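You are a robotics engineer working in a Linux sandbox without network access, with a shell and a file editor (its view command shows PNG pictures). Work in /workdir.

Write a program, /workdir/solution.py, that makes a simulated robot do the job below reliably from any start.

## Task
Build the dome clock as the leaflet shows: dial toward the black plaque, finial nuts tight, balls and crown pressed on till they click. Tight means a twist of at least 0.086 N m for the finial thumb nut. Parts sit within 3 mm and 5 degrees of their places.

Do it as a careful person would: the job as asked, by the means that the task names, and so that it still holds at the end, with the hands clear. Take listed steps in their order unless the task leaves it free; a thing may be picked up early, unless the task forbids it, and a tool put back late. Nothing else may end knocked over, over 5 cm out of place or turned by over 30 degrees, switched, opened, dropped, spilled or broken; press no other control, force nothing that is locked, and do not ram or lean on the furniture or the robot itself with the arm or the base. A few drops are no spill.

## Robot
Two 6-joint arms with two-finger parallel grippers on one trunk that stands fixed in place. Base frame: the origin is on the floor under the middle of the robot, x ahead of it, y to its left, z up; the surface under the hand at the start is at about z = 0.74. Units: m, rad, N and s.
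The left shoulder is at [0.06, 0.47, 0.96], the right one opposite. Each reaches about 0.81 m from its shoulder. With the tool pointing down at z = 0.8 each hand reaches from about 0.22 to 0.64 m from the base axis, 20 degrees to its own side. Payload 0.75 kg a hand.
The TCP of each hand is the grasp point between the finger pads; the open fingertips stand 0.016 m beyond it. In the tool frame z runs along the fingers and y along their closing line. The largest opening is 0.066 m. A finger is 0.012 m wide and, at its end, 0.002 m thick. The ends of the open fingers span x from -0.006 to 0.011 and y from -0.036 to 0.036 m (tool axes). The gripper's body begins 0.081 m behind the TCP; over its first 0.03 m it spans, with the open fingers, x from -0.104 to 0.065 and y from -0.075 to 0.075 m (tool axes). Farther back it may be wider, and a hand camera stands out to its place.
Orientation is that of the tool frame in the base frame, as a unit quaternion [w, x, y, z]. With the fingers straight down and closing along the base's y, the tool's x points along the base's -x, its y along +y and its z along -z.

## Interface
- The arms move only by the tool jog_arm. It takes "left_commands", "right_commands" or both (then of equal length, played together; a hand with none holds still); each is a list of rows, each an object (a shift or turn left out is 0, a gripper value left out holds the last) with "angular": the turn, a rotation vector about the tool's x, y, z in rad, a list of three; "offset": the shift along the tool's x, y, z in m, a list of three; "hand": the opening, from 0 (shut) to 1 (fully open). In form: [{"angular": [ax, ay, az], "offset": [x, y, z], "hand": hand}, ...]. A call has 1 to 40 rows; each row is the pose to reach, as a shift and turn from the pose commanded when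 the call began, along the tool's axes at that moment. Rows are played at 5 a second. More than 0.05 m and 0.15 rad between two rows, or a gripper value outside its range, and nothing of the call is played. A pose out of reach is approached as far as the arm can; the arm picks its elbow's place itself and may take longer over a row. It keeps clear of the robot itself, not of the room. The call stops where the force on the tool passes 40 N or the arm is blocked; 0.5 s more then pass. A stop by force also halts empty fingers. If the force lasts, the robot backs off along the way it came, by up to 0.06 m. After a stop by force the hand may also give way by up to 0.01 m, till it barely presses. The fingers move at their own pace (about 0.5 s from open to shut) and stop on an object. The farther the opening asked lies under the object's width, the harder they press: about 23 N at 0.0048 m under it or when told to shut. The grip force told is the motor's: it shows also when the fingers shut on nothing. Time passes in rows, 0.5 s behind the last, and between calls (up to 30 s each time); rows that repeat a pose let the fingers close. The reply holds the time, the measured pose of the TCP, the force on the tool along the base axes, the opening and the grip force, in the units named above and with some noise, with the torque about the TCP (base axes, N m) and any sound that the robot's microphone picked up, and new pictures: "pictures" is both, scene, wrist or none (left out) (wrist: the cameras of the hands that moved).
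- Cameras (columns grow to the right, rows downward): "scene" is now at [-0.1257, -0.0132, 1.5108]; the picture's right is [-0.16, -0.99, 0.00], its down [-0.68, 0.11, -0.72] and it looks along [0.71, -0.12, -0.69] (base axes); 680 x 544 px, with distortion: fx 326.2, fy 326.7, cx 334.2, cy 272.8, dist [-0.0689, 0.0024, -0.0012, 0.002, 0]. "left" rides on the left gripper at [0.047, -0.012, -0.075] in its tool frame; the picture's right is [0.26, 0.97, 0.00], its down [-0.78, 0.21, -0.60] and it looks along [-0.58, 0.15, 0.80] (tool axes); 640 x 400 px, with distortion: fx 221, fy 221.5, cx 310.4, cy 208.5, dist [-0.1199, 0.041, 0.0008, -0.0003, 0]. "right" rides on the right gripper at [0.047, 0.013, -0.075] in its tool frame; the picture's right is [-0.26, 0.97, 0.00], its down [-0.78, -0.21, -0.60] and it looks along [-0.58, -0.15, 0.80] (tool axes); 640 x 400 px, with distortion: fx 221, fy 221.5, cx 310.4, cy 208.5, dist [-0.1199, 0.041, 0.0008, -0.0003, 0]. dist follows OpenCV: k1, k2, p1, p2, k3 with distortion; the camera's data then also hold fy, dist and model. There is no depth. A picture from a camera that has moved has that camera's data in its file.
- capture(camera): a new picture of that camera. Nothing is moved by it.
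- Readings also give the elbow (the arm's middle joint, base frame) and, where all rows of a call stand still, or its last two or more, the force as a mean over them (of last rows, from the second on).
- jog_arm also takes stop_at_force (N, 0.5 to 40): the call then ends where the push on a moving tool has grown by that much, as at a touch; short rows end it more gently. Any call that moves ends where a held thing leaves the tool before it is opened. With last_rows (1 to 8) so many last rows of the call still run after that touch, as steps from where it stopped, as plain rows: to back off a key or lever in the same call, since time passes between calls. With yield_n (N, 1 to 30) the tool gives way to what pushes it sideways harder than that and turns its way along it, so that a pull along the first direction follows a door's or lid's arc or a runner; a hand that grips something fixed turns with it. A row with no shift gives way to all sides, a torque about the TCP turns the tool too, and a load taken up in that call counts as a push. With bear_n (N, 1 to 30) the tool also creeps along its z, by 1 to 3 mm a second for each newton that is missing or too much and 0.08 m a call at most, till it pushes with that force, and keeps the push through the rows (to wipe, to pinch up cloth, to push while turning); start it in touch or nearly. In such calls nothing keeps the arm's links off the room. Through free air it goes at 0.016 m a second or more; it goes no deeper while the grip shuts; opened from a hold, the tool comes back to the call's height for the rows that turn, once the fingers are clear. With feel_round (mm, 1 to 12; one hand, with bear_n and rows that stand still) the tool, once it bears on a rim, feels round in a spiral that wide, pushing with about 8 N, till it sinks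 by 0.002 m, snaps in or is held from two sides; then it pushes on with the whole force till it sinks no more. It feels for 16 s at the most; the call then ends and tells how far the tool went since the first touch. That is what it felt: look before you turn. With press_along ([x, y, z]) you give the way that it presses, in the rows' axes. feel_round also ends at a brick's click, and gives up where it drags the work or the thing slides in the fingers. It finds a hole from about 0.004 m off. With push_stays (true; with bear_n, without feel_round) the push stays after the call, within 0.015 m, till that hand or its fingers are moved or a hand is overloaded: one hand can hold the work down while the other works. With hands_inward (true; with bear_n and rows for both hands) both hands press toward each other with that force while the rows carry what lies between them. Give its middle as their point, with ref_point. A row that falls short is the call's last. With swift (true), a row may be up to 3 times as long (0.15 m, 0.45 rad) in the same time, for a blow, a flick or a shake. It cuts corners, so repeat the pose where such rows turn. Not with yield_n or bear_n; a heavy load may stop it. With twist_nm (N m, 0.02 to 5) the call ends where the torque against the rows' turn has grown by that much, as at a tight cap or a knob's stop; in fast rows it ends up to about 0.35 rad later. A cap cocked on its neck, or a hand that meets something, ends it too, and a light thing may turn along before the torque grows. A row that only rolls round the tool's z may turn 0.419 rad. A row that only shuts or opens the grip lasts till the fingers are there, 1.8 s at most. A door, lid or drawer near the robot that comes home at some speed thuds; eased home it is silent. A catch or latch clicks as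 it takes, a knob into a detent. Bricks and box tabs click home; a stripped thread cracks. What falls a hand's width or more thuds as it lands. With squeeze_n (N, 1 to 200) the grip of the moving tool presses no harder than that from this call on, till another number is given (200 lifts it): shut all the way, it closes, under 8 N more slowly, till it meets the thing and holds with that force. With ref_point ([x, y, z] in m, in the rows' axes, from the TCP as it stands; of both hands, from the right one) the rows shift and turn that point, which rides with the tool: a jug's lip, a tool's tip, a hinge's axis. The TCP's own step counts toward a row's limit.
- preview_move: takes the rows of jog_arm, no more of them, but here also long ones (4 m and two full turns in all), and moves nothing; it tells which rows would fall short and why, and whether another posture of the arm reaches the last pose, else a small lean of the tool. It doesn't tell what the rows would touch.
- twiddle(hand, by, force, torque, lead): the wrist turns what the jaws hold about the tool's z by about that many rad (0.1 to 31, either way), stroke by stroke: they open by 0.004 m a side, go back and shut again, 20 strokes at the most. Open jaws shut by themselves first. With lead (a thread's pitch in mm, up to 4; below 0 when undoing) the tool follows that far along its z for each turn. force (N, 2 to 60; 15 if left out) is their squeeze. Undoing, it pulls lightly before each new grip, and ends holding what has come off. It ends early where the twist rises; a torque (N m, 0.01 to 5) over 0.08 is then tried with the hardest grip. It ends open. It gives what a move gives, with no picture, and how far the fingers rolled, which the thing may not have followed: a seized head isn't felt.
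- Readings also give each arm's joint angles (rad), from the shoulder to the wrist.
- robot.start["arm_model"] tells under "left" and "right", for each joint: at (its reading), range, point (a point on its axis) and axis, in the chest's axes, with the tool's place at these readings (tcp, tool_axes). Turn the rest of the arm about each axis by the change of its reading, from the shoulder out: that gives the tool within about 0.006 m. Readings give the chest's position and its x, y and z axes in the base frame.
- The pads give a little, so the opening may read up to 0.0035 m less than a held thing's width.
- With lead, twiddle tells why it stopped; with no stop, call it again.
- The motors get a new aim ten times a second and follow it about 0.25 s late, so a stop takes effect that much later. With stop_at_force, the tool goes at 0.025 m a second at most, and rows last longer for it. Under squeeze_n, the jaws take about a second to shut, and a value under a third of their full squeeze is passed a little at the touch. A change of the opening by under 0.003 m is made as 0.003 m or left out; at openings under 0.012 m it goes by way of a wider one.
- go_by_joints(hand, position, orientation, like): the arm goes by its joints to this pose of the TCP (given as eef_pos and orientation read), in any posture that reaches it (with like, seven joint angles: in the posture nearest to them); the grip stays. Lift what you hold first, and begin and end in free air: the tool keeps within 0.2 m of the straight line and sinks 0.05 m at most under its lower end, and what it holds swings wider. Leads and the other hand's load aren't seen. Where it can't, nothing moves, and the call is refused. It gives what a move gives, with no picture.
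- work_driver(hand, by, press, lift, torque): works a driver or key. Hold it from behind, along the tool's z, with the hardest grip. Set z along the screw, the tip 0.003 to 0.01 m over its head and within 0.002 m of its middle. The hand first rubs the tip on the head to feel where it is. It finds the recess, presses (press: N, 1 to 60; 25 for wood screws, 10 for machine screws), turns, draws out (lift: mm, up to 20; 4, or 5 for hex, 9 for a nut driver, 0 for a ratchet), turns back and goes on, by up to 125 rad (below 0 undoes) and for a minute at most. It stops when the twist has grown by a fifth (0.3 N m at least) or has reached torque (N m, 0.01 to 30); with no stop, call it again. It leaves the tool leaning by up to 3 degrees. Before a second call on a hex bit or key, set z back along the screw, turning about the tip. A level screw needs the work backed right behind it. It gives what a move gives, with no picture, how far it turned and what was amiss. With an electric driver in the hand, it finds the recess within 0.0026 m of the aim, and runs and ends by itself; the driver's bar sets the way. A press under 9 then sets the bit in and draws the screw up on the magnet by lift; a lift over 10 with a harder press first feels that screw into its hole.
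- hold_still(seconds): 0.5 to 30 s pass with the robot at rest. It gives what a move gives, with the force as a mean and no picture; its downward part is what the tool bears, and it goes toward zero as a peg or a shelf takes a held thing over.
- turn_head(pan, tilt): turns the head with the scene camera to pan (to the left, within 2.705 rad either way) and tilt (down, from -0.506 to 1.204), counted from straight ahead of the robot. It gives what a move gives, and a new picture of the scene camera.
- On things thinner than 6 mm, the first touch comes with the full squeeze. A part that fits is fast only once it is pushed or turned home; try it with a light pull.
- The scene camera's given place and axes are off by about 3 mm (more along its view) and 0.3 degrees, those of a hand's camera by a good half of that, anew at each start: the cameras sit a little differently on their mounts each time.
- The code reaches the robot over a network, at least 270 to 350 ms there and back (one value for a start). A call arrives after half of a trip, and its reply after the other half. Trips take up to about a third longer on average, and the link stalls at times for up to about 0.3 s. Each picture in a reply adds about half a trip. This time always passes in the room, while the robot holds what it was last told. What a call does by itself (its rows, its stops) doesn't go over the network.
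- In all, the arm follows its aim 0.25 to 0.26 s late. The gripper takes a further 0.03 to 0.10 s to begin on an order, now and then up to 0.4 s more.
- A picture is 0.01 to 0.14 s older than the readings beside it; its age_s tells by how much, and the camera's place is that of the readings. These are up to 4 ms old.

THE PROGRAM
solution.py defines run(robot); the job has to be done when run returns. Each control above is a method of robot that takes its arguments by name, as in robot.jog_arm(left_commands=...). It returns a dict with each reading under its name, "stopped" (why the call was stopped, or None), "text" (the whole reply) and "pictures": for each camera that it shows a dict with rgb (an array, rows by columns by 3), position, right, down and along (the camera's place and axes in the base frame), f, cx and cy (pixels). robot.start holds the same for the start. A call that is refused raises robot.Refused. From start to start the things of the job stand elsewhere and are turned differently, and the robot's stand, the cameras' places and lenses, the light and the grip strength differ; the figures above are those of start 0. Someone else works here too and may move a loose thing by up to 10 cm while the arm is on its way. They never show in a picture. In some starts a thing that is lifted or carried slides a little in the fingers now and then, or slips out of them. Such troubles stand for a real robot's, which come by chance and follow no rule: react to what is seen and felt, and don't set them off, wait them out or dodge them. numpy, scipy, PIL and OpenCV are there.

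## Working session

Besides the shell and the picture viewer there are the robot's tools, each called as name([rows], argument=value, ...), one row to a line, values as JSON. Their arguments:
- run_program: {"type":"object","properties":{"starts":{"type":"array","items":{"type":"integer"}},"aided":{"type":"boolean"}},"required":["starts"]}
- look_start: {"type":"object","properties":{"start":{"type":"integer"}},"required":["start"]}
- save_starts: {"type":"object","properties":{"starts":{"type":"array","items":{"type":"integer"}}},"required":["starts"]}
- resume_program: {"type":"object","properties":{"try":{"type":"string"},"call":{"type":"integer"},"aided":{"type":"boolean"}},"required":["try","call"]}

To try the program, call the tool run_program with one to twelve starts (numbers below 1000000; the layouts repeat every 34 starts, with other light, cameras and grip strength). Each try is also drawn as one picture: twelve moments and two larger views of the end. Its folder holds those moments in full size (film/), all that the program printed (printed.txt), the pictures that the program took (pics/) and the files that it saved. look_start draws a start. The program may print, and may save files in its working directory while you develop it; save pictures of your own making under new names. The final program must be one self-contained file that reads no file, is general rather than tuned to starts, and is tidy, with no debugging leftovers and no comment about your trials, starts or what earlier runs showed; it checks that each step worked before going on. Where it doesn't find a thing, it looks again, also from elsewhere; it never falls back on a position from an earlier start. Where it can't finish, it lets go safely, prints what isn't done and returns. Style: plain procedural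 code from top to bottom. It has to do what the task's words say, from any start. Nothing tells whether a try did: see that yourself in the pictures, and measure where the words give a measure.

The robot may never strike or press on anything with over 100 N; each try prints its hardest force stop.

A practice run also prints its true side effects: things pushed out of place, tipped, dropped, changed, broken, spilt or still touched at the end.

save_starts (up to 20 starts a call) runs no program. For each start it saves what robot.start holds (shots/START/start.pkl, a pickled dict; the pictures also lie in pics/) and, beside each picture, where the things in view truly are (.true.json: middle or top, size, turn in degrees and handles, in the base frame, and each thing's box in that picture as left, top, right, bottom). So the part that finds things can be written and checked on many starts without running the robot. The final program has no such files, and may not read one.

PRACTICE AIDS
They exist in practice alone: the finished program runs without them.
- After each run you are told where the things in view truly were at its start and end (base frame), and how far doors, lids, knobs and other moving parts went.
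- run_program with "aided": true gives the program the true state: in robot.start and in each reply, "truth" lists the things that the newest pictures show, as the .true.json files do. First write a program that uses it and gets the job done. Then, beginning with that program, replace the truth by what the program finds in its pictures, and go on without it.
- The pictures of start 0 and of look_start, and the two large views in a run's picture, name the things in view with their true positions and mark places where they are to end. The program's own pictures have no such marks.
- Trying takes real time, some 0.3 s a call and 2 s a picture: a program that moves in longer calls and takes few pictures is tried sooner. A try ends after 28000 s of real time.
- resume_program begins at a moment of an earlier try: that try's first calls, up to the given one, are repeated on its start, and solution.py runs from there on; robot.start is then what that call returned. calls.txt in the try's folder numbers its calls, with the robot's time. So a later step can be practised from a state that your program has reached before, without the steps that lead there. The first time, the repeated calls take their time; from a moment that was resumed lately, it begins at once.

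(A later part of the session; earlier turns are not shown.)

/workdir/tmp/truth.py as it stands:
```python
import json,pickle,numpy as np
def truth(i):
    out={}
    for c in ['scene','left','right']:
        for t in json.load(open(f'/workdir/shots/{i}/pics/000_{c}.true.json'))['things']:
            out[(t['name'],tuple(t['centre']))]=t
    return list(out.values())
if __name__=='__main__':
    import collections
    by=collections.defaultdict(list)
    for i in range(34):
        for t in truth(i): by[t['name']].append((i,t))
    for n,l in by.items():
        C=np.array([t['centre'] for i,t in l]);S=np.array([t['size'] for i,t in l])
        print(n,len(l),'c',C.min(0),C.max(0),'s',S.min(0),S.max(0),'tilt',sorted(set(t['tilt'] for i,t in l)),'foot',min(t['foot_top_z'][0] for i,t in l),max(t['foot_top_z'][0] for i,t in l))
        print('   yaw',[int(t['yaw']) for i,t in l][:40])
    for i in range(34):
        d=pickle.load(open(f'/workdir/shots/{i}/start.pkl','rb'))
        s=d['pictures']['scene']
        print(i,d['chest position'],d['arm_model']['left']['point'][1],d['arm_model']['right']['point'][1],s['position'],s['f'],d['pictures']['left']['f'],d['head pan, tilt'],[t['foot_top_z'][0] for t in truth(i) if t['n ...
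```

run_program(starts=[12])

```text
start 12: the program ran to its end; ended at 18 s after 8 calls; force stops 0; side effects: none; picture: runs/003_start12/film.png
truly, at the start (base frame, m): clock base middle [0.392, 0.031, 0.796], turned 172.0 degrees; pendulum middle [0.521, 0.209, 0.772], turned 101.0 degrees; clock pillar middle [0.387, 0.372, 0.783], turned -98.0 degrees; clock pillar middle [0.38, 0.317, 0.783], turned -98.0 degrees; clock platform middle [0.44, 0.33, 0.766], turned -98.0 degrees; clock movement middle [0.478, -0.171, 0.776], turned 145.0 degrees; glass dome middle [0.633, -0.269, 0.851], turned -78.0 degrees; pendulum ball middle [0.43, 0.474, 0.749], turned 40.0 degrees; pendulum ball middle [0.258, 0.04, 0.749], turned -6.0 degrees; pendulum ball middle [0.346, 0.463, 0.749], turned 121.0 degrees; pendulum ball middle [0.566, 0.276, 0.749], turned -46.0 degrees; finial thumb nut middle [0.537, -0.074, 0.748], turned 97.0 degrees; finial thumb nut middle [0.493, -0.102, 0.748], turned 136.0 degrees; clock crown middle [0.237, -0.023, 0.748], turned 57.0 degrees; clock parts board middle [0.376, 0.288, 0.751], turned -98.0 degrees; crown block middle [0.31, -0.24, 0.749], turned -90.0 degrees
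truly, at the end (base frame, m): clock base middle [0.392, 0.031, 0.796], turned 172.0 degrees; pendulum middle [0.521, 0.209, 0.772], turned 101.0 degrees; clock pillar middle [0.387, 0.372, 0.783], turned -98.0 degrees; clock pillar middle [0.38, 0.317, 0.783], turned -98.0 degrees; clock platform middle [0.44, 0.33, 0.766], turned -98.0 degrees; clock movement middle [0.478, -0.171, 0.776], turned 145.0 degrees; glass dome middle [0.633, -0.269, 0.851], turned -78.0 degrees; pendulum ball middle [0.43, 0.474, 0.749], turned 40.0 degrees; pendulum ball middle [0.258, 0.04, 0.749], turned -6.0 degrees; pendulum ball middle [0.346, 0.463, 0.749], turned 121.0 degrees; pendulum ball middle [0.566, 0.276, 0.749], turned -46.0 degrees; finial thumb nut middle [0.537, -0.074, 0.748], turned 97.0 degrees; finial thumb nut middle [0.493, -0.102, 0.748], turned 136.0 degrees; clock crown middle [0.237, -0.023, 0.748], turned 57.0 degrees; leaflet middle [0.725, 0.166, 0.873], turned -89.0 degrees; clock parts board middle [0.376, 0.288, 0.751], turned -98.0 degrees
ipper_force: 0.0
left_joint angles: [0.648, 1.063, 0.0, 0.246, -0.419, 1.279, 0.654]
left_elbow: [0.2919, 0.2939, 1.0541]
left hand out of reach, approached as far as the arm can: row 3 (row 3: the arm is stretched; short by 0.018 m and 0.0 rad)
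right_eef_pos: [0.2494, -0.3998, 1.0989]
right_orientation: [0.002, 0.002, 1.0, 0.009]
right_wrist_force: [1.4, 1.2, 0.0]
right_wrist_torque: [-0.03, -0.05, -0.05]
right_gripper_width: 0.066
right_gripper_force: 0.1
right_joint angles: [0.34, -0.515, 0.0, 1.925, 0.016, 1.724, 0.346]
right_elbow: [-0.0299, -0.5019, 1.25]
left joints allow a turn about the tool's z of: [3.665, -2.443]
chest position: [-0.0001, 0.0001, 0.9601]
chest axes: [[1.0, 0.0, 0.0], [0.0, 1.0, 0.0], [0.0, 0.0, 1.0]]
head pan, tilt: [0.063, 0.77]
left [0.66 0.05 0.9 ] time: 15.1
left_eef_pos: [0.6503, 0.1197, 0.8874]
left_orientation: [0.333, 0.005, 0.943, 0.007]
left_wrist_force: [5.5, -5.1, 0.0]
left_wrist_torque: [0.04, 0.09, 0.0]
left_gripper_width: 0.066
left_gripper_force: 0.1
left_joint angles: [0.649, 1.0, 0.0, 0.667, -0.49, 0.969, 0.815]
left_elbow: [0.2871, 0.2981, 1.072]
right_eef_pos: [0.2492, -0.4001, 1.0987]
right_orientation: [0.001, 0.002, 1.0, 0.009]
right_wrist_force: [0.6, 1.2, 1.0]
right_wrist_torque: [-0.03, -0.02, -0.05]
right_gripper_width: 0.066
right_gripper_force: 0.1
right_joint angles: [0.339, -0.515, 0.0, 1.925, 0.016, 1.724, 0.346]
right_elbow: [-0.0299, -0.5019, 1.25]
left joints allow a turn about the tool's z of: [3.84, -2.094]
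chest position: [-0.0001, 0.0001, 0.9601]
chest axes: [[1.0, 0.0, 0.0], [0.0, 1.0, 0.0], [0.0, 0.0, 1.0]]
head pan, tilt: [0.063, 0.77]
left [0.66 0.18 0.9 ] time: 17.2
left_eef_pos: [0.6495, 0.2489, 0.8864]
left_orientation: [0.332, -0.001, 0.943, 0.006]
left_wrist_force: [5.7, -2.4, -1.2]
left_wrist_torque: [0.0, 0.07, 0.04]
left_gripper_width: 0.066
left_gripper_force: 0.1
left_joint angles: [0.449, 0.689, 0.0, 1.262, -0.499, 0.628, 0.771]
left_elbow: [0.2729, 0.3672, 1.154]
right_eef_pos: [0.2491, -0.4001, 1.0987]
right_orientation: [0.001, 0.002, 1.0, 0.009]
right_wrist_force: [1.0, 1.8, 1.5]
right_wrist_torque: [0.03, -0.05, -0.03]
right_gripper_width: 0.066
right_gripper_force: 0.1
right_joint angles: [0.339, -0.515, 0.0, 1.925, 0.016, 1.724, 0.346]
right_elbow: [-0.0299, -0.5019, 1.25]
left joints allow a turn about the tool's z of: [3.84, -2.269]
chest position: [-0.0001, 0.0001, 0.9601]
chest axes: [[1.0, 0.0, 0.0], [0.0, 1.0, 0.0], [0.0, 0.0, 1.0]]
head pan, tilt: [0.063, 0.77]
```

```bash
cd /workdir/runs/003_start12; ls -R; head -60 printed.txt; cat calls.txt
```

```text
.:
calls.txt
film
film.png
pics
printed.txt
solution.py

./film:
00_0s.png
01_0s.png
02_5s.png
03_5s.png
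04_5s.png
05_8s.png
06_8s.png
07_13s.png
08_13s.png
09_13s.png
10_18s.png
11_18s.png

./pics:
000_left.json
000_left.png
000_right.json
000_right.png
000_scene.json
000_scene.png
002_left.json
002_left.png
002_scene.json
002_scene.png
003_left.json
003_left.png
003_scene.json
003_scene.png
004_left.json
004_left.png
005_left.json
005_left.png
006_left.json
006_left.png
008_left.json
008_left.png
009_left.json
009_left.png
/workdir/runs/003_start12 ['.link', 'solution.py', 'printed.txt', 'pics'] True 3.13.15 (main, Aug  5 2026, 12:25:43) [GCC 15.3.0] 2
['Refused', 'start']
right [ 0.25 -0.4   1.1 ] time: 3.1
left_eef_pos: [0.4048, 0.3006, 1.0128]
left_orientation: [-0.009, 0.001, 1.0, 0.005]
left_wrist_force: [-1.6, 0.0, -0.5]
left_wrist_torque: [-0.05, -0.03, 0.01]
left_gripper_width: 0.066
left_gripper_force: 0.2
left_joint angles: [0.457, 0.105, 0.0, 1.599, -0.002, 1.459, 0.456]
left_elbow: [0.141, 0.43, 1.2519]
right_eef_pos: [0.2504, -0.3993, 1.0994]
right_orientation: [0.003, 0.003, 1.0, 0.009]
right_wrist_force: [2.0, 1.9, 1.5]
right_wrist_torque: [0.0, -0.03, -0.09]
right_gripper_width: 0.066
right_gripper_force: 0.1
right_joint angles: [0.342, -0.513, 0.0, 1.922, 0.014, 1.723, 0.349]
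right_elbow: [-0.0299, -0.502, 1.2509]
right joints allow a turn about the tool's z of: [2.618, -3.316]
chest position: [-0.0001, 0.0001, 0.9601]
chest axes: [[1.0, 0.0, 0.0], [0.0, 1.0, 0.0], [0.0, 0.0, 1.0]]
head pan, tilt: [0.063, 0.77]
left [0.45 0.12 1.02] time: 5.5
left_eef_pos: [0.4481, 0.1242, 1.0183]
left_orientation: [0.255, 0.0, 0.967, 0.005]
left_wrist_force: [-2.5, 4.1, -0.9]
left_wrist_torque: [0.01, 0.08, -0.03]
left_gripper_width: 0.066
left_gripper_force: 0.0
left_joint angles: [0.876, 0.333, 0.0, 1.344, -0.433, 1.161, 0.99]
left_elbow: [0.1591, 0.3509, 1.2239]
right_eef_pos: [0.2498, -0.3995, 1.0994]
right_orientation: [0.002, 0.002, 1.0, 0.009]
right_wrist_force: [1.8, 1.8, 2.0]
right_wrist_torque: [-0.04, -0.06, -0.1]
right_gripper_width: 0.066
right_gripper_force: 0.2
right_joint angles: [0.34, -0.513, 0.0, 1.922, 0.016, 1.724, 0.346]
right_elbow: [-0.0299, -0.502, 1.2509]
left joints allow a turn about the tool's z of: [4.014, -1.92]
chest position: [-0.0001, 0.0001, 0.9601]
chest axes: [[1.0, 0.0, 0.0], [0.0, 1.0, 0.0], [0.0, 0.0, 1.0]]
head pan, tilt: [0.063, 0.77]
left [0.6  0.12 0.98] time: 7.9
left_eef_pos: [0.5965, 0.1203, 0.9765]
left_orientation: [0.336, 0.001, 0.942, 0.003]
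left_wrist_force: [-5.3, 3.4, -0.1]
left_wrist_torque: [0.0, 0.07, 0.06]
left_gripper_width: 0.066
left_gripper_force: 0.0
left_joint angles: [0.709, 0.709, 0.0, 0.923, -0.51, 1.021, 0.867]
left_elbow: [0.2429, 0.314, 1.1491]
right_eef_pos: [0.2497, -0.3996, 1.0992]
right_orientation: [0.002, 0.002, 1.0, 0.009]
right_wrist_force: [0.5, 1.0, 1.4]
right_wrist_torque: [0.01, -0.04, -0.08]
right_gripper_width: 0.066
right_gripper_force: 0.1
right_joint angles: [0.34, -0.513, 0.0, 1.923, 0.016, 1.724, 0.346]
1 3.1 s jog_arm
2 5.5 s jog_arm
3 7.9 s jog_arm
4 10.0 s jog_arm
5 11.6 s jog_arm
6 13.4 s jog_arm
7 15.1 s jog_arm
8 17.2 s jog_arm
```

View /workdir/runs/003_start12/film.png

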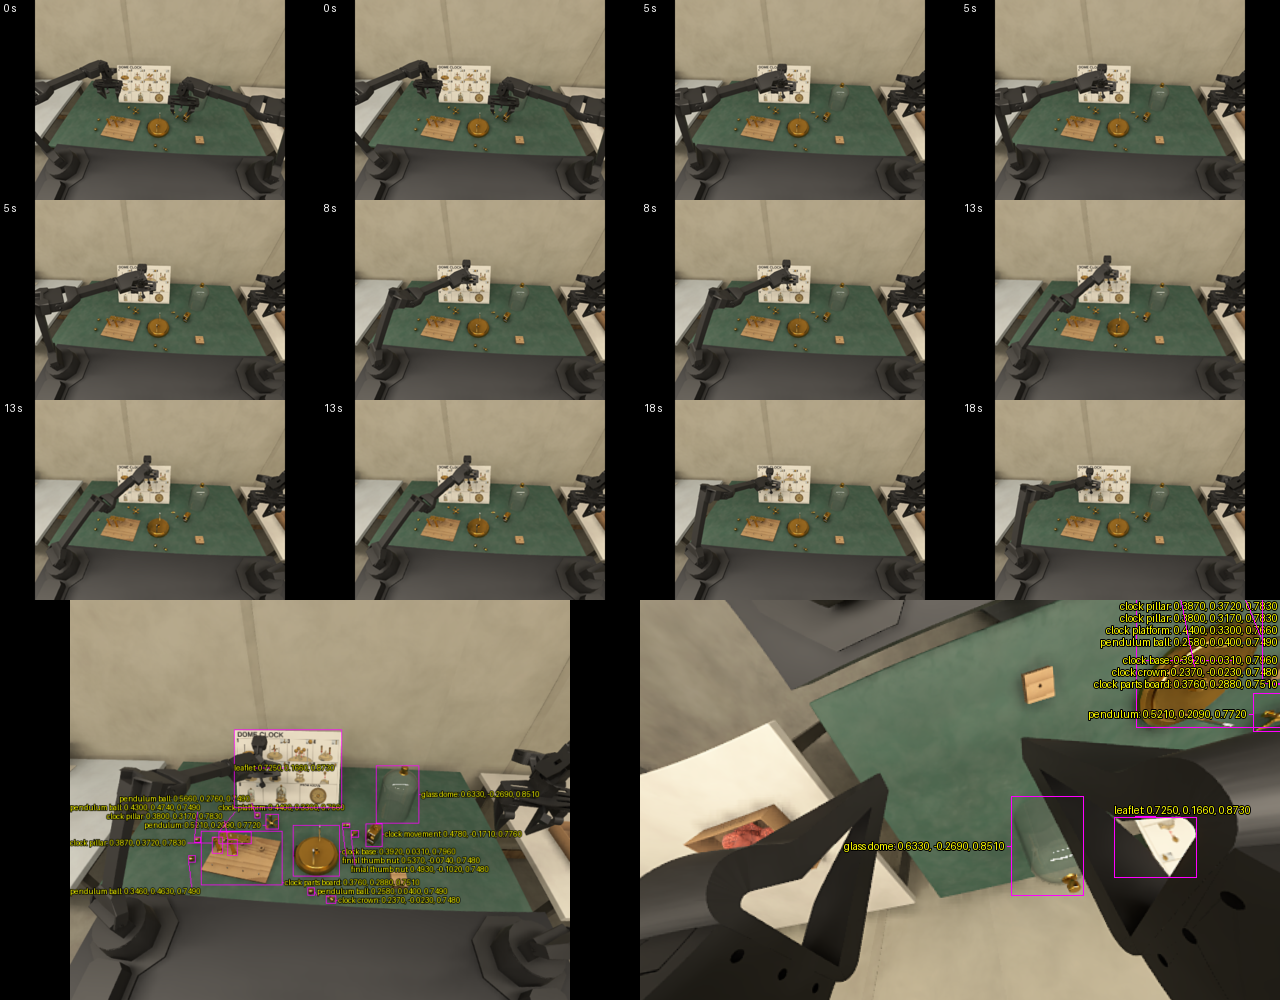

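```bash
cd /workdir/runs/003_start12/pics; python3 -c "
from PIL import Image
n=['002_left','003_left','004_left','005_left','006_left','008_left','009_left']
W=Image.new('RGB',(640*3,400*3))
for j,k in enumerate(n):
    W.paste(Image.open(k+'.png').rotate(180),((j%3)*640,(j//3)*400))
W.save('/workdir/tmp/a.png')
"
```

```text
(no output)
```

View /workdir/tmp/a.png

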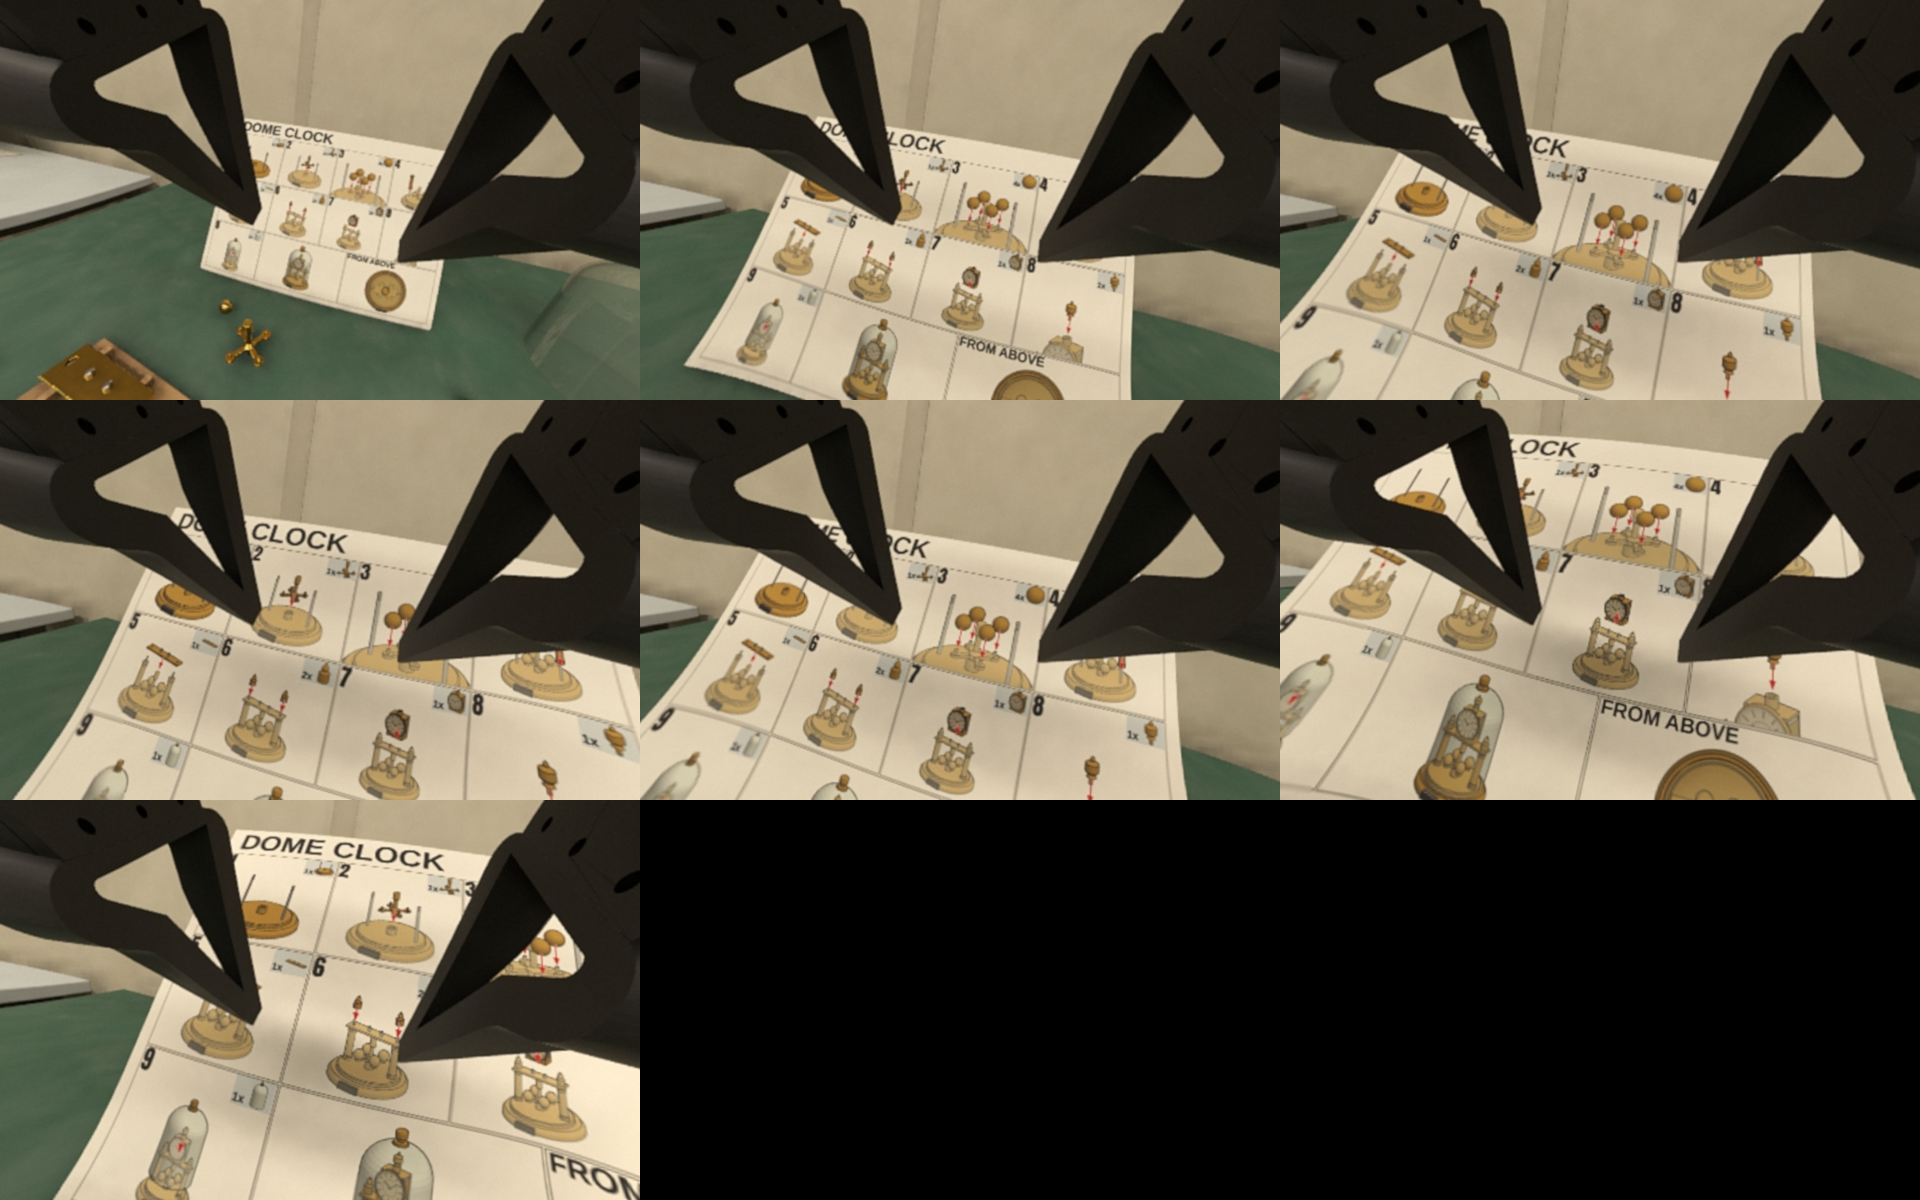

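```bash
cd /workdir; python3 - <<'E'
import sys; sys.path.insert(0,'tmp')
from truth import *
L=np.array([0.06,0.47]);R=np.array([0.06,-0.47])
for i in range(34):
    T=truth(i)
    s=f'{i:2d} '
    for t in T:
        if t['name']=='clock base':
            c=np.array(t['centre'][:2]); s+=f"base {c} yaw {t['yaw']:5.0f} dL {np.linalg.norm(c-L):.2f} dR {np.linalg.norm(c-R):.2f} |"
    for n in ['pendulum','pendulum ball','finial thumb nut','clock crown','clock movement','glass dome']:
        s+=' '+n.split()[-1][:4]+':'
        for t in T:
            if t['name']==n:
                c=np.array(t['centre'][:2]); a,b=np.linalg.norm(c-L),np.linalg.norm(c-R)
                s+=f" {'L' if a<b else 'R'}{min(a,b)*100:.0f}"+('*' if t['centre'][2]>0.75 and n=='pendulum ball' or n=='pendulum' and t['centre'][2]>0.773 else '')+(f"!{t['tilt']}" if n=='pendulum ball' and t['tilt'] else '')
    print(s)
for i in range(34):
    for t in truth(i):
        if t['name']=='pendulum ball' and t['tilt']: print(i,t)
E
```

```text
 0 base [ 0.615 -0.067] yaw     2 dL 0.77 dR 0.69 | pend: L59 ball: R57 L54 L67 L56 nut: R45 R51 crow: R45 move: R52 dome: R58
 1 base [ 0.501 -0.049] yaw  -168 dL 0.68 dR 0.61 | pend: R54 ball: L34 L41 L38 L23 nut: R34 R46 crow: R37 move: R41 dome: R48
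 2 base [0.573 0.013] yaw   131 dL 0.69 dR 0.70 | pend: L43 ball: L58 L57 L50 R54 nut: R59 R60 crow: R34 move: R53 dome: R60
 3 base [ 0.344 -0.008] yaw    99 dL 0.56 dR 0.54 | pend: L24 ball: L31* L18 L45* L62 nut: L45 R22 crow: R38 move: L62 dome: R38
 4 base [ 0.391 -0.087] yaw   161 dL 0.65 dR 0.51 | pend: R66 ball: L31 L66!124 L41 L44 nut: R29 R48 crow: R23 move: R66 dome: R50
 5 base [ 0.528 -0.096] yaw   -90 dL 0.73 dR 0.60 | pend: L71 ball: L45 L59 L55* L67 nut: R48 R35 crow: R40 move: R68 dome: R54
 6 base [ 0.493 -0.025] yaw   178 dL 0.66 dR 0.62 | pend: L64 ball: L58 L62 L38 L44* nut: R45 L52 crow: R43 move: R47 dome: R48
 7 base [ 0.513 -0.002] yaw  -175 dL 0.65 dR 0.65 | pend: L45 ball: L46* L35 L21 L23 nut: L44 R45 crow: L53 move: R52 dome: R48
 8 base [0.497 0.106] yaw   -41 dL 0.57 dR 0.72 | pend: L51 ball: L42 L51 L37 L21 nut: R55 R42 crow: R37 move: L49 dome: R46
 9 base [0.465 0.134] yaw  -179 dL 0.53 dR 0.73 | pend: L48 ball: L26 L42* L50 L20 nut: R41 R48 crow: R31 move: L40 dome: R54
10 base [0.466 0.121] yaw  -174 dL 0.54 dR 0.72 | pend: L49 ball: L47 L62 L28 L42 nut: L39 R38 crow: L66 move: R58 dome: R68
11 base [0.46  0.152] yaw     0 dL 0.51 dR 0.74 | pend: L30 ball: L54 L45* L30 L38 nut: R54 L46 crow: R66 move: R58 dome: R62
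12 base [0.392 0.031] yaw   172 dL 0.55 dR 0.60 | pend: L53 ball: L37 L47 L29 L54 nut: R62 R57 crow: R48 move: R51 dome: R61
13 base [0.538 0.094] yaw    11 dL 0.61 dR 0.74 | pend: L30 ball: L56 L27 L35 R56 nut: R40 R52 crow: R60 move: R51 dome: R52
14 base [ 0.519 -0.002] yaw   -98 dL 0.66 dR 0.66 | pend: L49* ball: L38 L47 L27 L34 nut: R45 R53 crow: R25 move: R34 dome: R52
15 base [ 0.499 -0.03 ] yaw   -91 dL 0.67 dR 0.62 | pend: L24 ball: L41* L38 L31 L44* nut: L41 L59 crow: R40 move: L48 dome: R45
16 base [ 0.42  -0.036] yaw    87 dL 0.62 dR 0.56 | pend: L24 ball: L47 L57 L57 L37 nut: L31 R61 crow: R46 move: R35 dome: R28
17 base [ 0.547 -0.011] yaw    24 dL 0.68 dR 0.67 | pend: L37 ball: L67 L61 L40 R50 nut: R51 L56 crow: R45 move: R53 dome: R41
18 base [ 0.465 -0.077] yaw  -162 dL 0.68 dR 0.56 | pend: L55 ball: L37 L56 L46 L41 nut: L48 L51 crow: L48 move: R27 dome: R47
19 base [0.414 0.081] yaw     6 dL 0.53 dR 0.65 | pend: L38 ball: L57 L35 L30 R46 nut: R47 R41 crow: R57 move: R53 dome: R49
20 base [0.528 0.095] yaw    77 dL 0.60 dR 0.73 | pend: L44 ball: L53 L22 L22 L42 nut: R49 L40 crow: L38 move: R51 dome: R40
21 base [0.497 0.124] yaw   170 dL 0.56 dR 0.74 | pend: L43 ball: L54 L29* L41 L41 nut: R64 L41 crow: R45 move: L38 dome: R31
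22 base [0.525 0.079] yaw    91 dL 0.61 dR 0.72 | pend: L45 ball: L30 L42 L39 R48 nut: R58 R53 crow: R58 move: R44 dome: R50
23 base [ 0.487 -0.009] yaw   167 dL 0.64 dR 0.63 | pend: L49 ball: L55 L50 L51 L43 nut: R57 L47 crow: R34 move: L38 dome: R50
24 base [0.591 0.093] yaw   -52 dL 0.65 dR 0.77 | pend: L34 ball: L58 L30 L32 L55 nut: R39 R55 crow: R70 move: L50 dome: R59
25 base [ 0.491 -0.057] yaw  -153 dL 0.68 dR 0.60 | pend: L26 ball: R54 L61!71 L36 L49 nut: L49 R63 crow: R23 move: R39 dome: R50
26 base [0.572 0.181] yaw   -16 dL 0.59 dR 0.83 | pend: L40 ball: L26 L62 L30 L52 nut: L36 R39 crow: L44 move: L53 dome: R66
27 base [0.348 0.027] yaw   -18 dL 0.53 dR 0.57 | pend: L28 ball: L50 L66 L20 L60 nut: L44 R25 crow: R60 move: R58 dome: R47
28 base [ 0.472 -0.036] yaw   -85 dL 0.65 dR 0.60 | pend: L72 ball: R47 L48 L41 L39 nut: R55 R40 crow: R30 move: R67 dome: R50
29 base [0.318 0.016] yaw   -80 dL 0.52 dR 0.55 | pend: L56 ball: L52 L62 L36 R64 nut: R41 R55 crow: R54 move: R38 dome: R49
30 base [0.504 0.114] yaw  -145 dL 0.57 dR 0.73 | pend: L39 ball: L47* L39 L34 L32 nut: L47 L37 crow: R65 move: R55 dome: R54
31 base [0.517 0.094] yaw   -86 dL 0.59 dR 0.73 | pend: L34 ball: L46 L45 L51 L40 nut: L48 R54 crow: L48 move: L49 dome: R58
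32 base [ 0.49  -0.001] yaw    78 dL 0.64 dR 0.64 | pend: L37* ball: L45 L32 L28 L51 nut: L52 L46 crow: R51 move: R35 dome: R46
33 base [0.432 0.041] yaw     5 dL 0.57 dR 0.63 | pend: L50 ball: L35* L51 L47 L42 nut: R55 L45 crow: R36 move: R47 dome: R47
4 {'name': 'pendulum ball', 'centre': [0.567, 0.042, 0.75], 'size': [0.021, 0.021, 0.019], 'yaw': -104.0, 'tilt': 124, 'foot_top_z': [0.734, 0.765]}
25 {'name': 'pendulum ball', 'centre': [0.546, 0.099, 0.75], 'size': [0.021, 0.021, 0.019], 'yaw': 0.0, 'tilt': 71, 'foot_top_z': [0.737, 0.763], 'box': [516, 154, 532, 163]}
```

```bash
mkdir -p /workdir/dev; cd /workdir; cat > dev/dl.py <<'E'
import numpy as np, pickle, json
from scipy.spatial.transform import Rotation as Rot
def q2R(q): return Rot.from_quat([q[1],q[2],q[3],q[0]]).as_matrix()
def R2q(R):
    x,y,z,w=Rot.from_matrix(R).as_quat(); return [float(w),float(x),float(y),float(z)]
DOWN=np.diag([-1.,1,-1])
SH={'left':np.array([0.06,0.47,0.96]),'right':np.array([0.06,-0.47,0.96])}
def ori(yaw=0,pitch=0,roll=0):
    return Rot.from_euler('z',yaw,degrees=True).as_matrix()@Rot.from_euler('y',-pitch,degrees=True).as_matrix()@DOWN@Rot.from_euler('z',roll,degrees=True).as_matrix()
def az(h,p): return np.degrees(np.arctan2(p[1]-SH[h][1],p[0]-SH[h][0]))
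class Dev:
    def __init__(s,robot):
        s.r=robot; st=robot.start; s.last=st; s.log=[]
        s.cmd={h:(np.array(st[h+'_eef_pos']),q2R(st[h+'_orientation'])) for h in ('left','right')}
    def rec(s,r,tag):
        s.last=r
        d={k:v for k,v in r.items()}; d['tag']=tag; d['cmd']=dict(s.cmd)
        s.log.append(d)
    def save(s): pickle.dump(s.log,open('log.pkl','wb'))
    def show(s,h,r,tag=''):
        p,R=s.cmd[h]; e=np.array(r[h+'_eef_pos'])-p; a=Rot.from_matrix(q2R(r[h+'_orientation'])@R.T).as_rotvec(degrees=True)
        extra=[l for l in r['text'].split('\n') if not l.startswith(('left_','right_','chest','head','time')) and 'joints allow' not in l]
        print(f"{r['time']:6.1f} {tag} {h} at {np.round(r[h+'_eef_pos'],4)} err {np.round(e*1000,1)} {np.round(a,1)} F {r[h+'_wrist_force']} T {r[h+'_wrist_torque']} w {r[h+'_gripper_width']} g {r[h+'_gripper_force']}",r['stopped'],extra)
    def move(s,h,p,R,pics='none',tag='',hand=None,step=0.035,hold=0,**kw):
        p0,R0=s.cmd[h]; p=np.array(p,float)
        d=R0.T@(p-p0); rv=Rot.from_matrix(R0.T@R).as_rotvec()
        n=int(max(np.linalg.norm(d)/step,np.linalg.norm(rv)/0.14))+1
        rows=[{'offset':(d*k/n).tolist(),'angular':(rv*k/n).tolist()} for k in list(range(1,n+1))+[n]*hold]
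        if hand is not None:
            for r in rows: r['hand']=hand
        r=s.r.jog_arm(**{h+'_commands':rows},pictures=pics,**kw)
        s.cmd[h]=(p,R); s.rec(r,tag); s.show(h,r,tag)
        return r
    def goj(s,h,p,R,tag=''):
        r=s.r.go_by_joints(hand=h,position=list(map(float,p)),orientation=R2q(R))
        s.cmd[h]=(np.array(p,float),R); s.rec(r,tag); s.show(h,r,tag)
        return r
def truth(i):
    out={}
    for c in ['scene','left','right']:
        for t in json.load(open(f'/workdir/shots/{i%34}/pics/000_{c}.true.json'))['things']:
            out[(t['name'],tuple(t['centre']))]=t
    return list(out.values())
def find(T,name): return [t for t in T if t['name']==name]
E
cat > solution.py <<'E'
import sys; sys.path.insert(0,'/workdir/dev')
from dl import *
def run(robot):
    D=Dev(robot); T=truth(12)
    def views(h,c,tag,specs):
        c=np.array(c); a=az(h,c)
        first=True
        for (dy,pitch,back,up) in specs:
            R=ori(a+dy,pitch); p=c-R[:,2]*back+[0,0,up]
            if first: D.move(h,[p[0],p[1],0.95],R); first=False
            D.move(h,p,R,'wrist',tag,hold=1)
        D.move(h,[p[0],p[1],0.95],R)
    D.move('right',[0.25,-0.40,1.10],ori(0,0))
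    b=find(T,'clock base')[0]['centre']
    views('left',[b[0],b[1],0.77],'base',[(0,0,0.16,0),(0,0,0.11,0),(40,0,0.11,0),(-40,0,0.11,0),(0,30,0.13,0),(30,40,0.12,0)])
    views('left',find(T,'pendulum')[0]['centre'],'pend',[(0,0,0.06,0),(0,20,0.06,0),(0,45,0.05,0),(0,60,0.05,0)])
    views('left',[0.346,0.463,0.749],'ball',[(0,0,0.035,0),(0,30,0.04,0)])
    views('left',[0.44,0.33,0.766],'plat',[(10,0,0.09,0),(10,-10,0.09,0),(100,0,0.09,0),(-80,0,0.09,0)])
    views('left',[0.376,0.288,0.751],'board',[(30,0,0.15,0),(30,30,0.12,0),(30,50,0.12,0)])
    D.move('left',[0.25,0.40,1.05],ori(0,0))
    views('right',[0.237,-0.023,0.748],'crown',[(0,0,0.035,0),(-70,0,0.035,0),(-70,30,0.04,0),(0,40,0.04,0)])
    views('right',[0.31,-0.24,0.749],'block',[(0,0,0.04,0),(0,40,0.05,0)])
    views('right',[0.493,-0.102,0.748],'nut',[(0,0,0.035,0),(-80,0,0.035,0),(80,0,0.035,0)])
    views('right',[0.478,-0.171,0.776],'mov',[(0,0,0.07,0),(20,45,0.07,0),(-70,0,0.07,0),(110,0,0.07,0)])
    D.save()
E
time true
```

```text
real	0m0.000s
user	0m0.000s
sys	0m0.000s
```

run_program(starts=[12], aided=true)

```text
start 12: the program ran to its end; ended at 122 s after 52 calls; force stops 0; side effects: none; picture: runs/004_start12/film.png
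truly, at the start (base frame, m): clock base middle [0.392, 0.031, 0.796], turned 172.0 degrees; pendulum middle [0.521, 0.209, 0.772], turned 101.0 degrees; clock pillar middle [0.387, 0.372, 0.783], turned -98.0 degrees; clock pillar middle [0.38, 0.317, 0.783], turned -98.0 degrees; clock platform middle [0.44, 0.33, 0.766], turned -98.0 degrees; clock movement middle [0.478, -0.171, 0.776], turned 145.0 degrees; glass dome middle [0.633, -0.269, 0.851], turned -78.0 degrees; pendulum ball middle [0.43, 0.474, 0.749], turned 40.0 degrees; pendulum ball middle [0.258, 0.04, 0.749], turned -6.0 degrees; pendulum ball middle [0.346, 0.463, 0.749], turned 121.0 degrees; pendulum ball middle [0.566, 0.276, 0.749], turned -46.0 degrees; finial thumb nut middle [0.537, -0.074, 0.748], turned 97.0 degrees; finial thumb nut middle [0.493, -0.102, 0.748], turned 136.0 degrees; clock crown middle [0.237, -0.023, 0.748], turned 57.0 degrees; clock parts board middle [0.376, 0.288, 0.751], turned -98.0 degrees; crown block middle [0.31, -0.24, 0.749], turned -90.0 degrees
truly, at the end (base frame, m): clock base middle [0.392, 0.031, 0.796], turned 171.0 degrees; pendulum middle [0.521, 0.209, 0.772], turned 101.0 degrees; clock pillar middle [0.387, 0.372, 0.783], turned -98.0 degrees; clock pillar middle [0.38, 0.317, 0.783], turned -98.0 degrees; clock platform middle [0.44, 0.33, 0.766], turned -98.0 degrees; clock movement middle [0.478, -0.171, 0.776], turned 145.0 degrees; glass dome middle [0.633, -0.269, 0.851], turned -78.0 degrees; pendulum ball middle [0.43, 0.474, 0.749], turned 40.0 degrees; pendulum ball middle [0.258, 0.04, 0.749], turned -6.0 degrees; pendulum ball middle [0.321, 0.546, 0.749], turned 132.0 degrees; pendulum ball middle [0.566, 0.276, 0.749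], turned -46.0 degrees; finial thumb nut middle [0.537, -0.074, 0.748], turned 97.0 degrees; finial thumb nut middle [0.493, -0.102, 0.748], turned 136.0 degrees; clock crown middle [0.237, -0.023, 0.748], turned 57.0 degrees; crown block middle [0.31, -0.24, 0.749], turned -90.0 degrees; clock parts board middle [0.376, 0.288, 0.751], turned -98.0 degrees
 [0.03, -0.05, 0.08] w 0.066 g 0.0 None []
  87.7 block right at [ 0.0909 -0.1657  0.8555] err [-219.1   74.3   66.5] [ -9.3  16.1 -69.1] F [0.8, 1.2, 1.6] T [-0.03, 0.02, -0.08] w 0.066 g 0.1 None ["right hand out of reach, approached as far as the arm can: row 5 (row 5: the arm would meet the robot's body; short by 0.015 m and 0.0 rad)"]
  90.0 block right at [ 0.0627 -0.1557  0.8609] err [-223.6  106.1   73.6] [-10.  16. -69.] F [1.2, -3.1, 0.6] T [0.01, 0.01, 0.08] w 0.066 g 0.1 None []
  92.0  right at [ 0.107  -0.157   1.0078] err [-179.3  104.8   57.8] [-10.8  15.4 -69. ] F [-0.2, 0.1, -2.2] T [0.05, 0.03, -0.05] w 0.066 g 0.0 None []
  94.5  right at [ 0.3181 -0.2929  0.9453] err [-174.9 -190.9   -4.7] [-10.1  16.1 -69. ] F [-2.9, -1.4, -0.3] T [0.0, -0.02, -0.01] w 0.066 g 0.0 None []
  96.5 nut right at [ 0.2723 -0.2881  0.7895] err [-220.7 -186.1    6.5] [ -9.4  16.5 -69.2] F [0.2, 0.2, 0.8] T [-0.03, 0.05, 0.0] w 0.066 g 0.1 None []
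  99.8 nut right at [ 0.2704 -0.2875  0.7881] err [-222.6 -185.5    5.1] [ -9.5  16.6 -68.4] F [0.5, -0.2, -0.1] T [0.01, 0.02, 0.06] w 0.066 g 0.1 None []
 105.0 nut right at [ 0.2698 -0.2882  0.788 ] err [-223.2 -186.2    5. ] [-10.   16.6 -69.2] F [1.1, 0.3, 0.7] T [0.0, 0.04, -0.02] w 0.066 g 0.1 None []
 107.1  right at [ 0.3156 -0.2915  0.9378] err [-177.4 -189.5  -12.2] [-10.9  17.2 -68. ] F [-0.2, 1.2, -1.7] T [0.05, -0.02, 0.05] w 0.066 g 0.0 None []
 110.1  right at [ 0.2576 -0.3024  0.9651] err [-220.4 -131.4   15.1] [-10.   16.7 -68.4] F [2.6, 1.0, -0.1] T [-0.02, -0.07, 0.01] w 0.066 g 0.0 None []
 111.8 mov right at [ 0.2251 -0.3003  0.8707] err [-252.9 -129.3   24.7] [ -9.2  16.3 -69.1] F [-0.2, -0.8, 2.5] T [-0.04, 0.02, -0.01] w 0.066 g 0.1 None []
 114.4 mov right at [ 0.1725 -0.287   0.8653] err [-277.5  -75.2   39.8] [ -9.3  16.3 -68.8] F [0.5, -0.5, 1.1] T [0.03, 0.06, 0.02] w 0.066 g 0.1 None []
 118.3 mov right at [ 0.2195 -0.2999  0.8684] err [-258.5 -128.9   22.4] [ -9.7  16.3 -68. ] F [-2.4, -1.1, 0.1] T [-0.01, -0.08, 0.04] w 0.066 g 0.1 None []
 120.5 mov right at [ 0.2204 -0.3005  0.8674] err [-257.6 -129.5   21.4] [12.  15.1 68.6] F [-0.7, -0.1, 0.8] T [0.03, -0.03, 0.21] w 0.066 g 0.1 None ['right hand out of reach, approached as far as the arm can: row 6 (row 6: joint 6 at its end (1 is at the shoulder); short by 0.001 m and 0.07 rad)']
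 122.1  right at [ 0.2516 -0.3053  0.9596] err [-226.4 -134.3    9.6] [12.7 16.1 68.8] F [0.4, 0.2, -1.5] T [0.12, -0.02, 0.19] w 0.066 g 0.0 None []
```

```bash
cd /workdir; cat > dev/sheet.py <<'E'
import sys,pickle,numpy as np
from PIL import Image,ImageDraw
def sheet(ims,cols,out,labels=None):
    w=max(i.size[0] for i in ims);h=max(i.size[1] for i in ims)
    W=Image.new('RGB',(w*cols,h*((len(ims)+cols-1)//cols)))
    for j,im in enumerate(ims):
        im=im.copy()
        if labels: ImageDraw.Draw(im).text((3,3),str(labels[j]),fill=(255,255,0))
        W.paste(im,((j%cols)*w,(j//cols)*h))
    W.save(out)
E
cut -c1-220 runs/004_start12/printed.txt | head -36; python3 - <<'E'
import sys; sys.path.insert(0,'dev')
from sheet import *
L=pickle.load(open('runs/004_start12/log.pkl','rb'))
ims=[];lab=[]
for i,r in enumerate(L):
    for c,p in r.get('pictures',{}).items():
        ims.append(Image.fromarray(p['rgb']));lab.append(f"{i} {r['tag']}")
sheet(ims[:9],3,'tmp/a.png',lab[:9]); sheet(ims[9:21],3,'tmp/b.png',lab[9:21])
E
```

```text
   2.7  right at [ 0.2503 -0.399   1.0995] err [ 0.3  1.  -0.5] [ 0.9 -0.1 -0.3] F [1.7, 1.7, 0.9] T [0.0, -0.03, -0.09] w 0.066 g 0.1 None []
   5.2  left at [0.392  0.0338 0.9489] err [ 0.   2.8 -1.1] [0.8 0.  0.4] F [-4.2, 5.7, -1.3] T [-0.01, 0.01, 0.03] w 0.066 g 0.0 None []
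   6.4 base left at [0.3942 0.0309 0.9326] err [ 2.2 -0.1  2.6] [ 0.3 -0.5  0.4] F [1.6, -1.1, 2.6] T [0.01, 0.01, 0.08] w 0.066 g 0.0 None []
   8.1 base left at [0.3942 0.0311 0.884 ] err [2.2 0.1 4. ] [ 0.1 -0.6  0.3] F [1.0, -0.9, 1.4] T [0.05, 0.1, 0.04] w 0.066 g 0.0 None []
  10.3 base left at [0.3937 0.0317 0.8812] err [1.7 0.7 1.2] [ 0.3 -0.5 -0.5] F [-0.5, 0.8, 0.0] T [0.07, 0.0, -0.06] w 0.066 g 0.0 None []
  13.6 base left at [0.3936 0.031  0.8785] err [ 1.6  0.  -1.5] [ 0.3 -0.3  0.1] F [-0.8, 0.7, 0.1] T [-0.03, -0.03, 0.05] w 0.066 g 0.1 None []
  16.2 base left at [0.3558 0.0852 0.8767] err [ 3.   2.4 -5.9] [ 1.   0.3 -0. ] F [3.6, -3.6, -1.5] T [0.05, 0.04, -0.02] w 0.066 g 0.2 None []
  18.2 base left at [0.3234 0.0658 0.861 ] err [ 2.5  4.8 -0.9] [ 0.6 -0.5 -0.2] F [-1.5, 3.4, 1.5] T [-0.04, 0.04, -0.05] w 0.066 g 0.1 None []
  19.9  left at [0.3233 0.0655 0.9382] err [  2.4   4.5 -11.8] [ 1.7 -0.1  0.3] F [0.5, 0.1, -1.6] T [-0.04, -0.01, 0.01] w 0.066 g 0.0 None []
  22.4  left at [0.5202 0.2099 0.9496] err [-0.8  0.9 -0.4] [ 0.3 -0.1  0.2] F [-4.8, 2.1, -0.8] T [0.03, -0.04, 0.03] w 0.066 g 0.1 None []
  24.3 pend left at [0.5234 0.2078 0.8366] err [ 2.4 -1.2  4.6] [-0.1 -0.7 -0. ] F [1.4, -0.3, 1.3] T [0.05, 0.02, 0.04] w 0.066 g 0.1 None []
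  26.1 pend left at [0.5028 0.219  0.8212] err [-0.3 -0.1 -7.2] [ 0.5  0.7 -0.1] F [4.6, -2.3, -0.7] T [0.03, 0.06, 0.04] w 0.066 g 0.1 None []
  28.1 pend left at [0.4923 0.225  0.808 ] err [ 2.1 -1.4  0.6] [ 0.2  0.2 -0.2] F [2.5, -1.3, -1.0] T [0.05, 0.05, 0.01] w 0.066 g 0.1 None []
  29.8 pend left at [0.4872 0.2289 0.8019] err [ 3.9 -1.4  4.9] [-0.  -0.5 -0.1] F [2.2, -1.2, 1.5] T [0.02, 0.02, 0.01] w 0.066 g 0.1 None []
  31.8  left at [0.4817 0.2329 0.94  ] err [ -1.6   2.6 -10. ] [0.5 0.9 0.3] F [-0.4, 0.4, -2.2] T [-0.04, 0.0, 0.02] w 0.066 g 0.0 None []
  34.5  left at [0.3438 0.4596 0.9487] err [-2.2 -3.4 -1.3] [-0.6 -0.2 -0.1] F [-3.0, 0.4, -0.5] T [-0.04, -0.01, 0.07] w 0.066 g 0.1 None []
  36.6 ball left at [0.35   0.4598 0.7882] err [ 4.  -3.2  4.2] [-0.4 -0.8  0. ] F [0.1, 0.0, 1.9] T [0.0, 0.06, 0.02] w 0.066 g 0.0 None []
  38.6 ball left at [0.3307 0.4615 0.7869] err [ 4.7 -2.   3.3] [-0.5 -0.7  0.2] F [1.1, 0.3, 1.7] T [-0.08, 0.05, 0.02] w 0.066 g 0.1 None []
  40.6  left at [0.3226 0.4608 0.9443] err [-3.4 -2.7 -5.7] [-0.4  0.5 -0.7] F [0.1, -0.2, -2.0] T [-0.01, -0.02, -0.03] w 0.066 g 0.0 None []
  42.7  left at [0.4375 0.3325 0.9495] err [-2.5  2.5 -0.5] [ 0.1 -0.4  0.5] F [-3.4, 0.6, -1.2] T [0.04, -0.02, -0.02] w 0.066 g 0.1 None []
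  44.4 plat left at [0.4434 0.3296 0.8613] err [ 3.4 -0.4  5.3] [-0.2 -0.9  0.2] F [0.4, 0.5, 1.5] T [0.01, 0.01, -0.01] w 0.066 g 0.0 None []
  46.0 plat left at [0.4527 0.325  0.8559] err [-2.7 -2.2  1.3] [ 0.2 -0.1 -0.2] F [-4.0, 1.8, 0.7] T [0.03, -0.09, 0.03] w 0.066 g 0.1 None []
  49.7 plat left at [0.4414 0.3316 0.8517] err [ 1.4  1.6 -4.3] [-0.   0.4  0.1] F [3.7, -0.9, -0.6] T [-0.01, 0.03, -0.04] w 0.066 g 0.0 None []
  55.5 plat left at [0.44   0.3311 0.8523] err [ 0.   1.1 -3.7] [0.  0.5 0.7] F [1.3, -0.1, -1.2] T [-0.06, -0.03, 0.05] w 0.066 g 0.1 None []
  57.1  left at [0.438  0.3319 0.9418] err [-2.   1.9 -8.2] [0.3 1.  0.6] F [0.3, 0.0, -2.7] T [0.0, -0.02, 0.03] w 0.066 g 0.1 None []
  60.8  left at [0.3786 0.2891 0.9478] err [ 2.6  1.1 -2.2] [-0.   0.1 -0.1] F [2.9, -0.5, -0.3] T [-0.04, 0.02, -0.04] w 0.066 g 0.0 None []
  62.3 board left at [0.3787 0.2884 0.905 ] err [2.7 0.4 4. ] [-0.3 -0.5  0.3] F [1.2, 1.0, 1.8] T [-0.01, 0.06, -0.08] w 0.066 g 0.0 None []
  64.3 board left at [0.3191 0.2884 0.8547] err [ 3.1  0.5 -0.2] [ 0.2 -0.3  0.5] F [2.2, -2.9, -1.0] T [0.01, -0.01, 0.03] w 0.066 g 0.1 None []
  66.2 board left at [0.2889 0.2863 0.8318] err [ 4.8 -1.6  3.7] [-0.5 -0.7  0.5] F [1.2, -0.2, 1.7] T [-0.01, 0.08, 0.0] w 0.066 g 0.1 None []
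  68.0  left at [0.2847 0.2915 0.9471] err [ 0.6  3.6 -2.9] [ 0.5 -0.5  0.4] F [0.1, 1.1, -2.5] T [-0.05, 0.03, -0.05] w 0.066 g 0.1 None []
  70.3  left at [0.248  0.3996 1.0472] err [-2.  -0.4 -2.8] [ 0.1 -0.7 -0.1] F [-2.7, -0.3, -1.9] T [0.01, -0.04, 0.07] w 0.066 g 0.2 None []
  73.5  right at [ 0.2383 -0.0268  0.9514] err [ 1.3 -3.8  1.4] [-0.2 -0.4 -0.7] F [-1.1, -4.4, -0.6] T [-0.04, -0.03, -0.07] w 0.066 g 0.1 None []
  75.6 crown right at [ 0.2421 -0.0204  0.7892] err [5.1 2.6 6.2] [ 0.7 -0.6 -0.4] F [0.4, -0.4, 2.2] T [-0.07, 0.14, -0.04] w 0.0658 g 0.1 None []
  78.6 crown right at [ 0.2424 -0.0218  0.787 ] err [5.4 1.2 4. ] [ 0.3 -0.7  0.5] F [1.2, 1.2, 0.3] T [-0.04, 0.01, 0.04] w 0.066 g 0.1 None []
  80.5 crown right at [ 0.2336 -0.0231  0.7834] err [16.6 -0.7  0.8] [ 0.5  7.7 -0.7] F [3.2, 4.0, 1.2] T [-0.01, 0.4, -0.07] w 0.066 g 0.0 None ["right hand out of reach, approached as far as the arm can: row 4 (row 4: 
  81.7 crown right at [ 0.2335 -0.0231  0.7835] err [ 6.  23.8  4.9] [-10.1  16.  -70.1] F [2.3, 4.5, 1.7] T [-0.02, 0.37, -0.07] w 0.066 g 0.1 None ["right hand out of reach, approached as far as the arm can: row 1 (row
```

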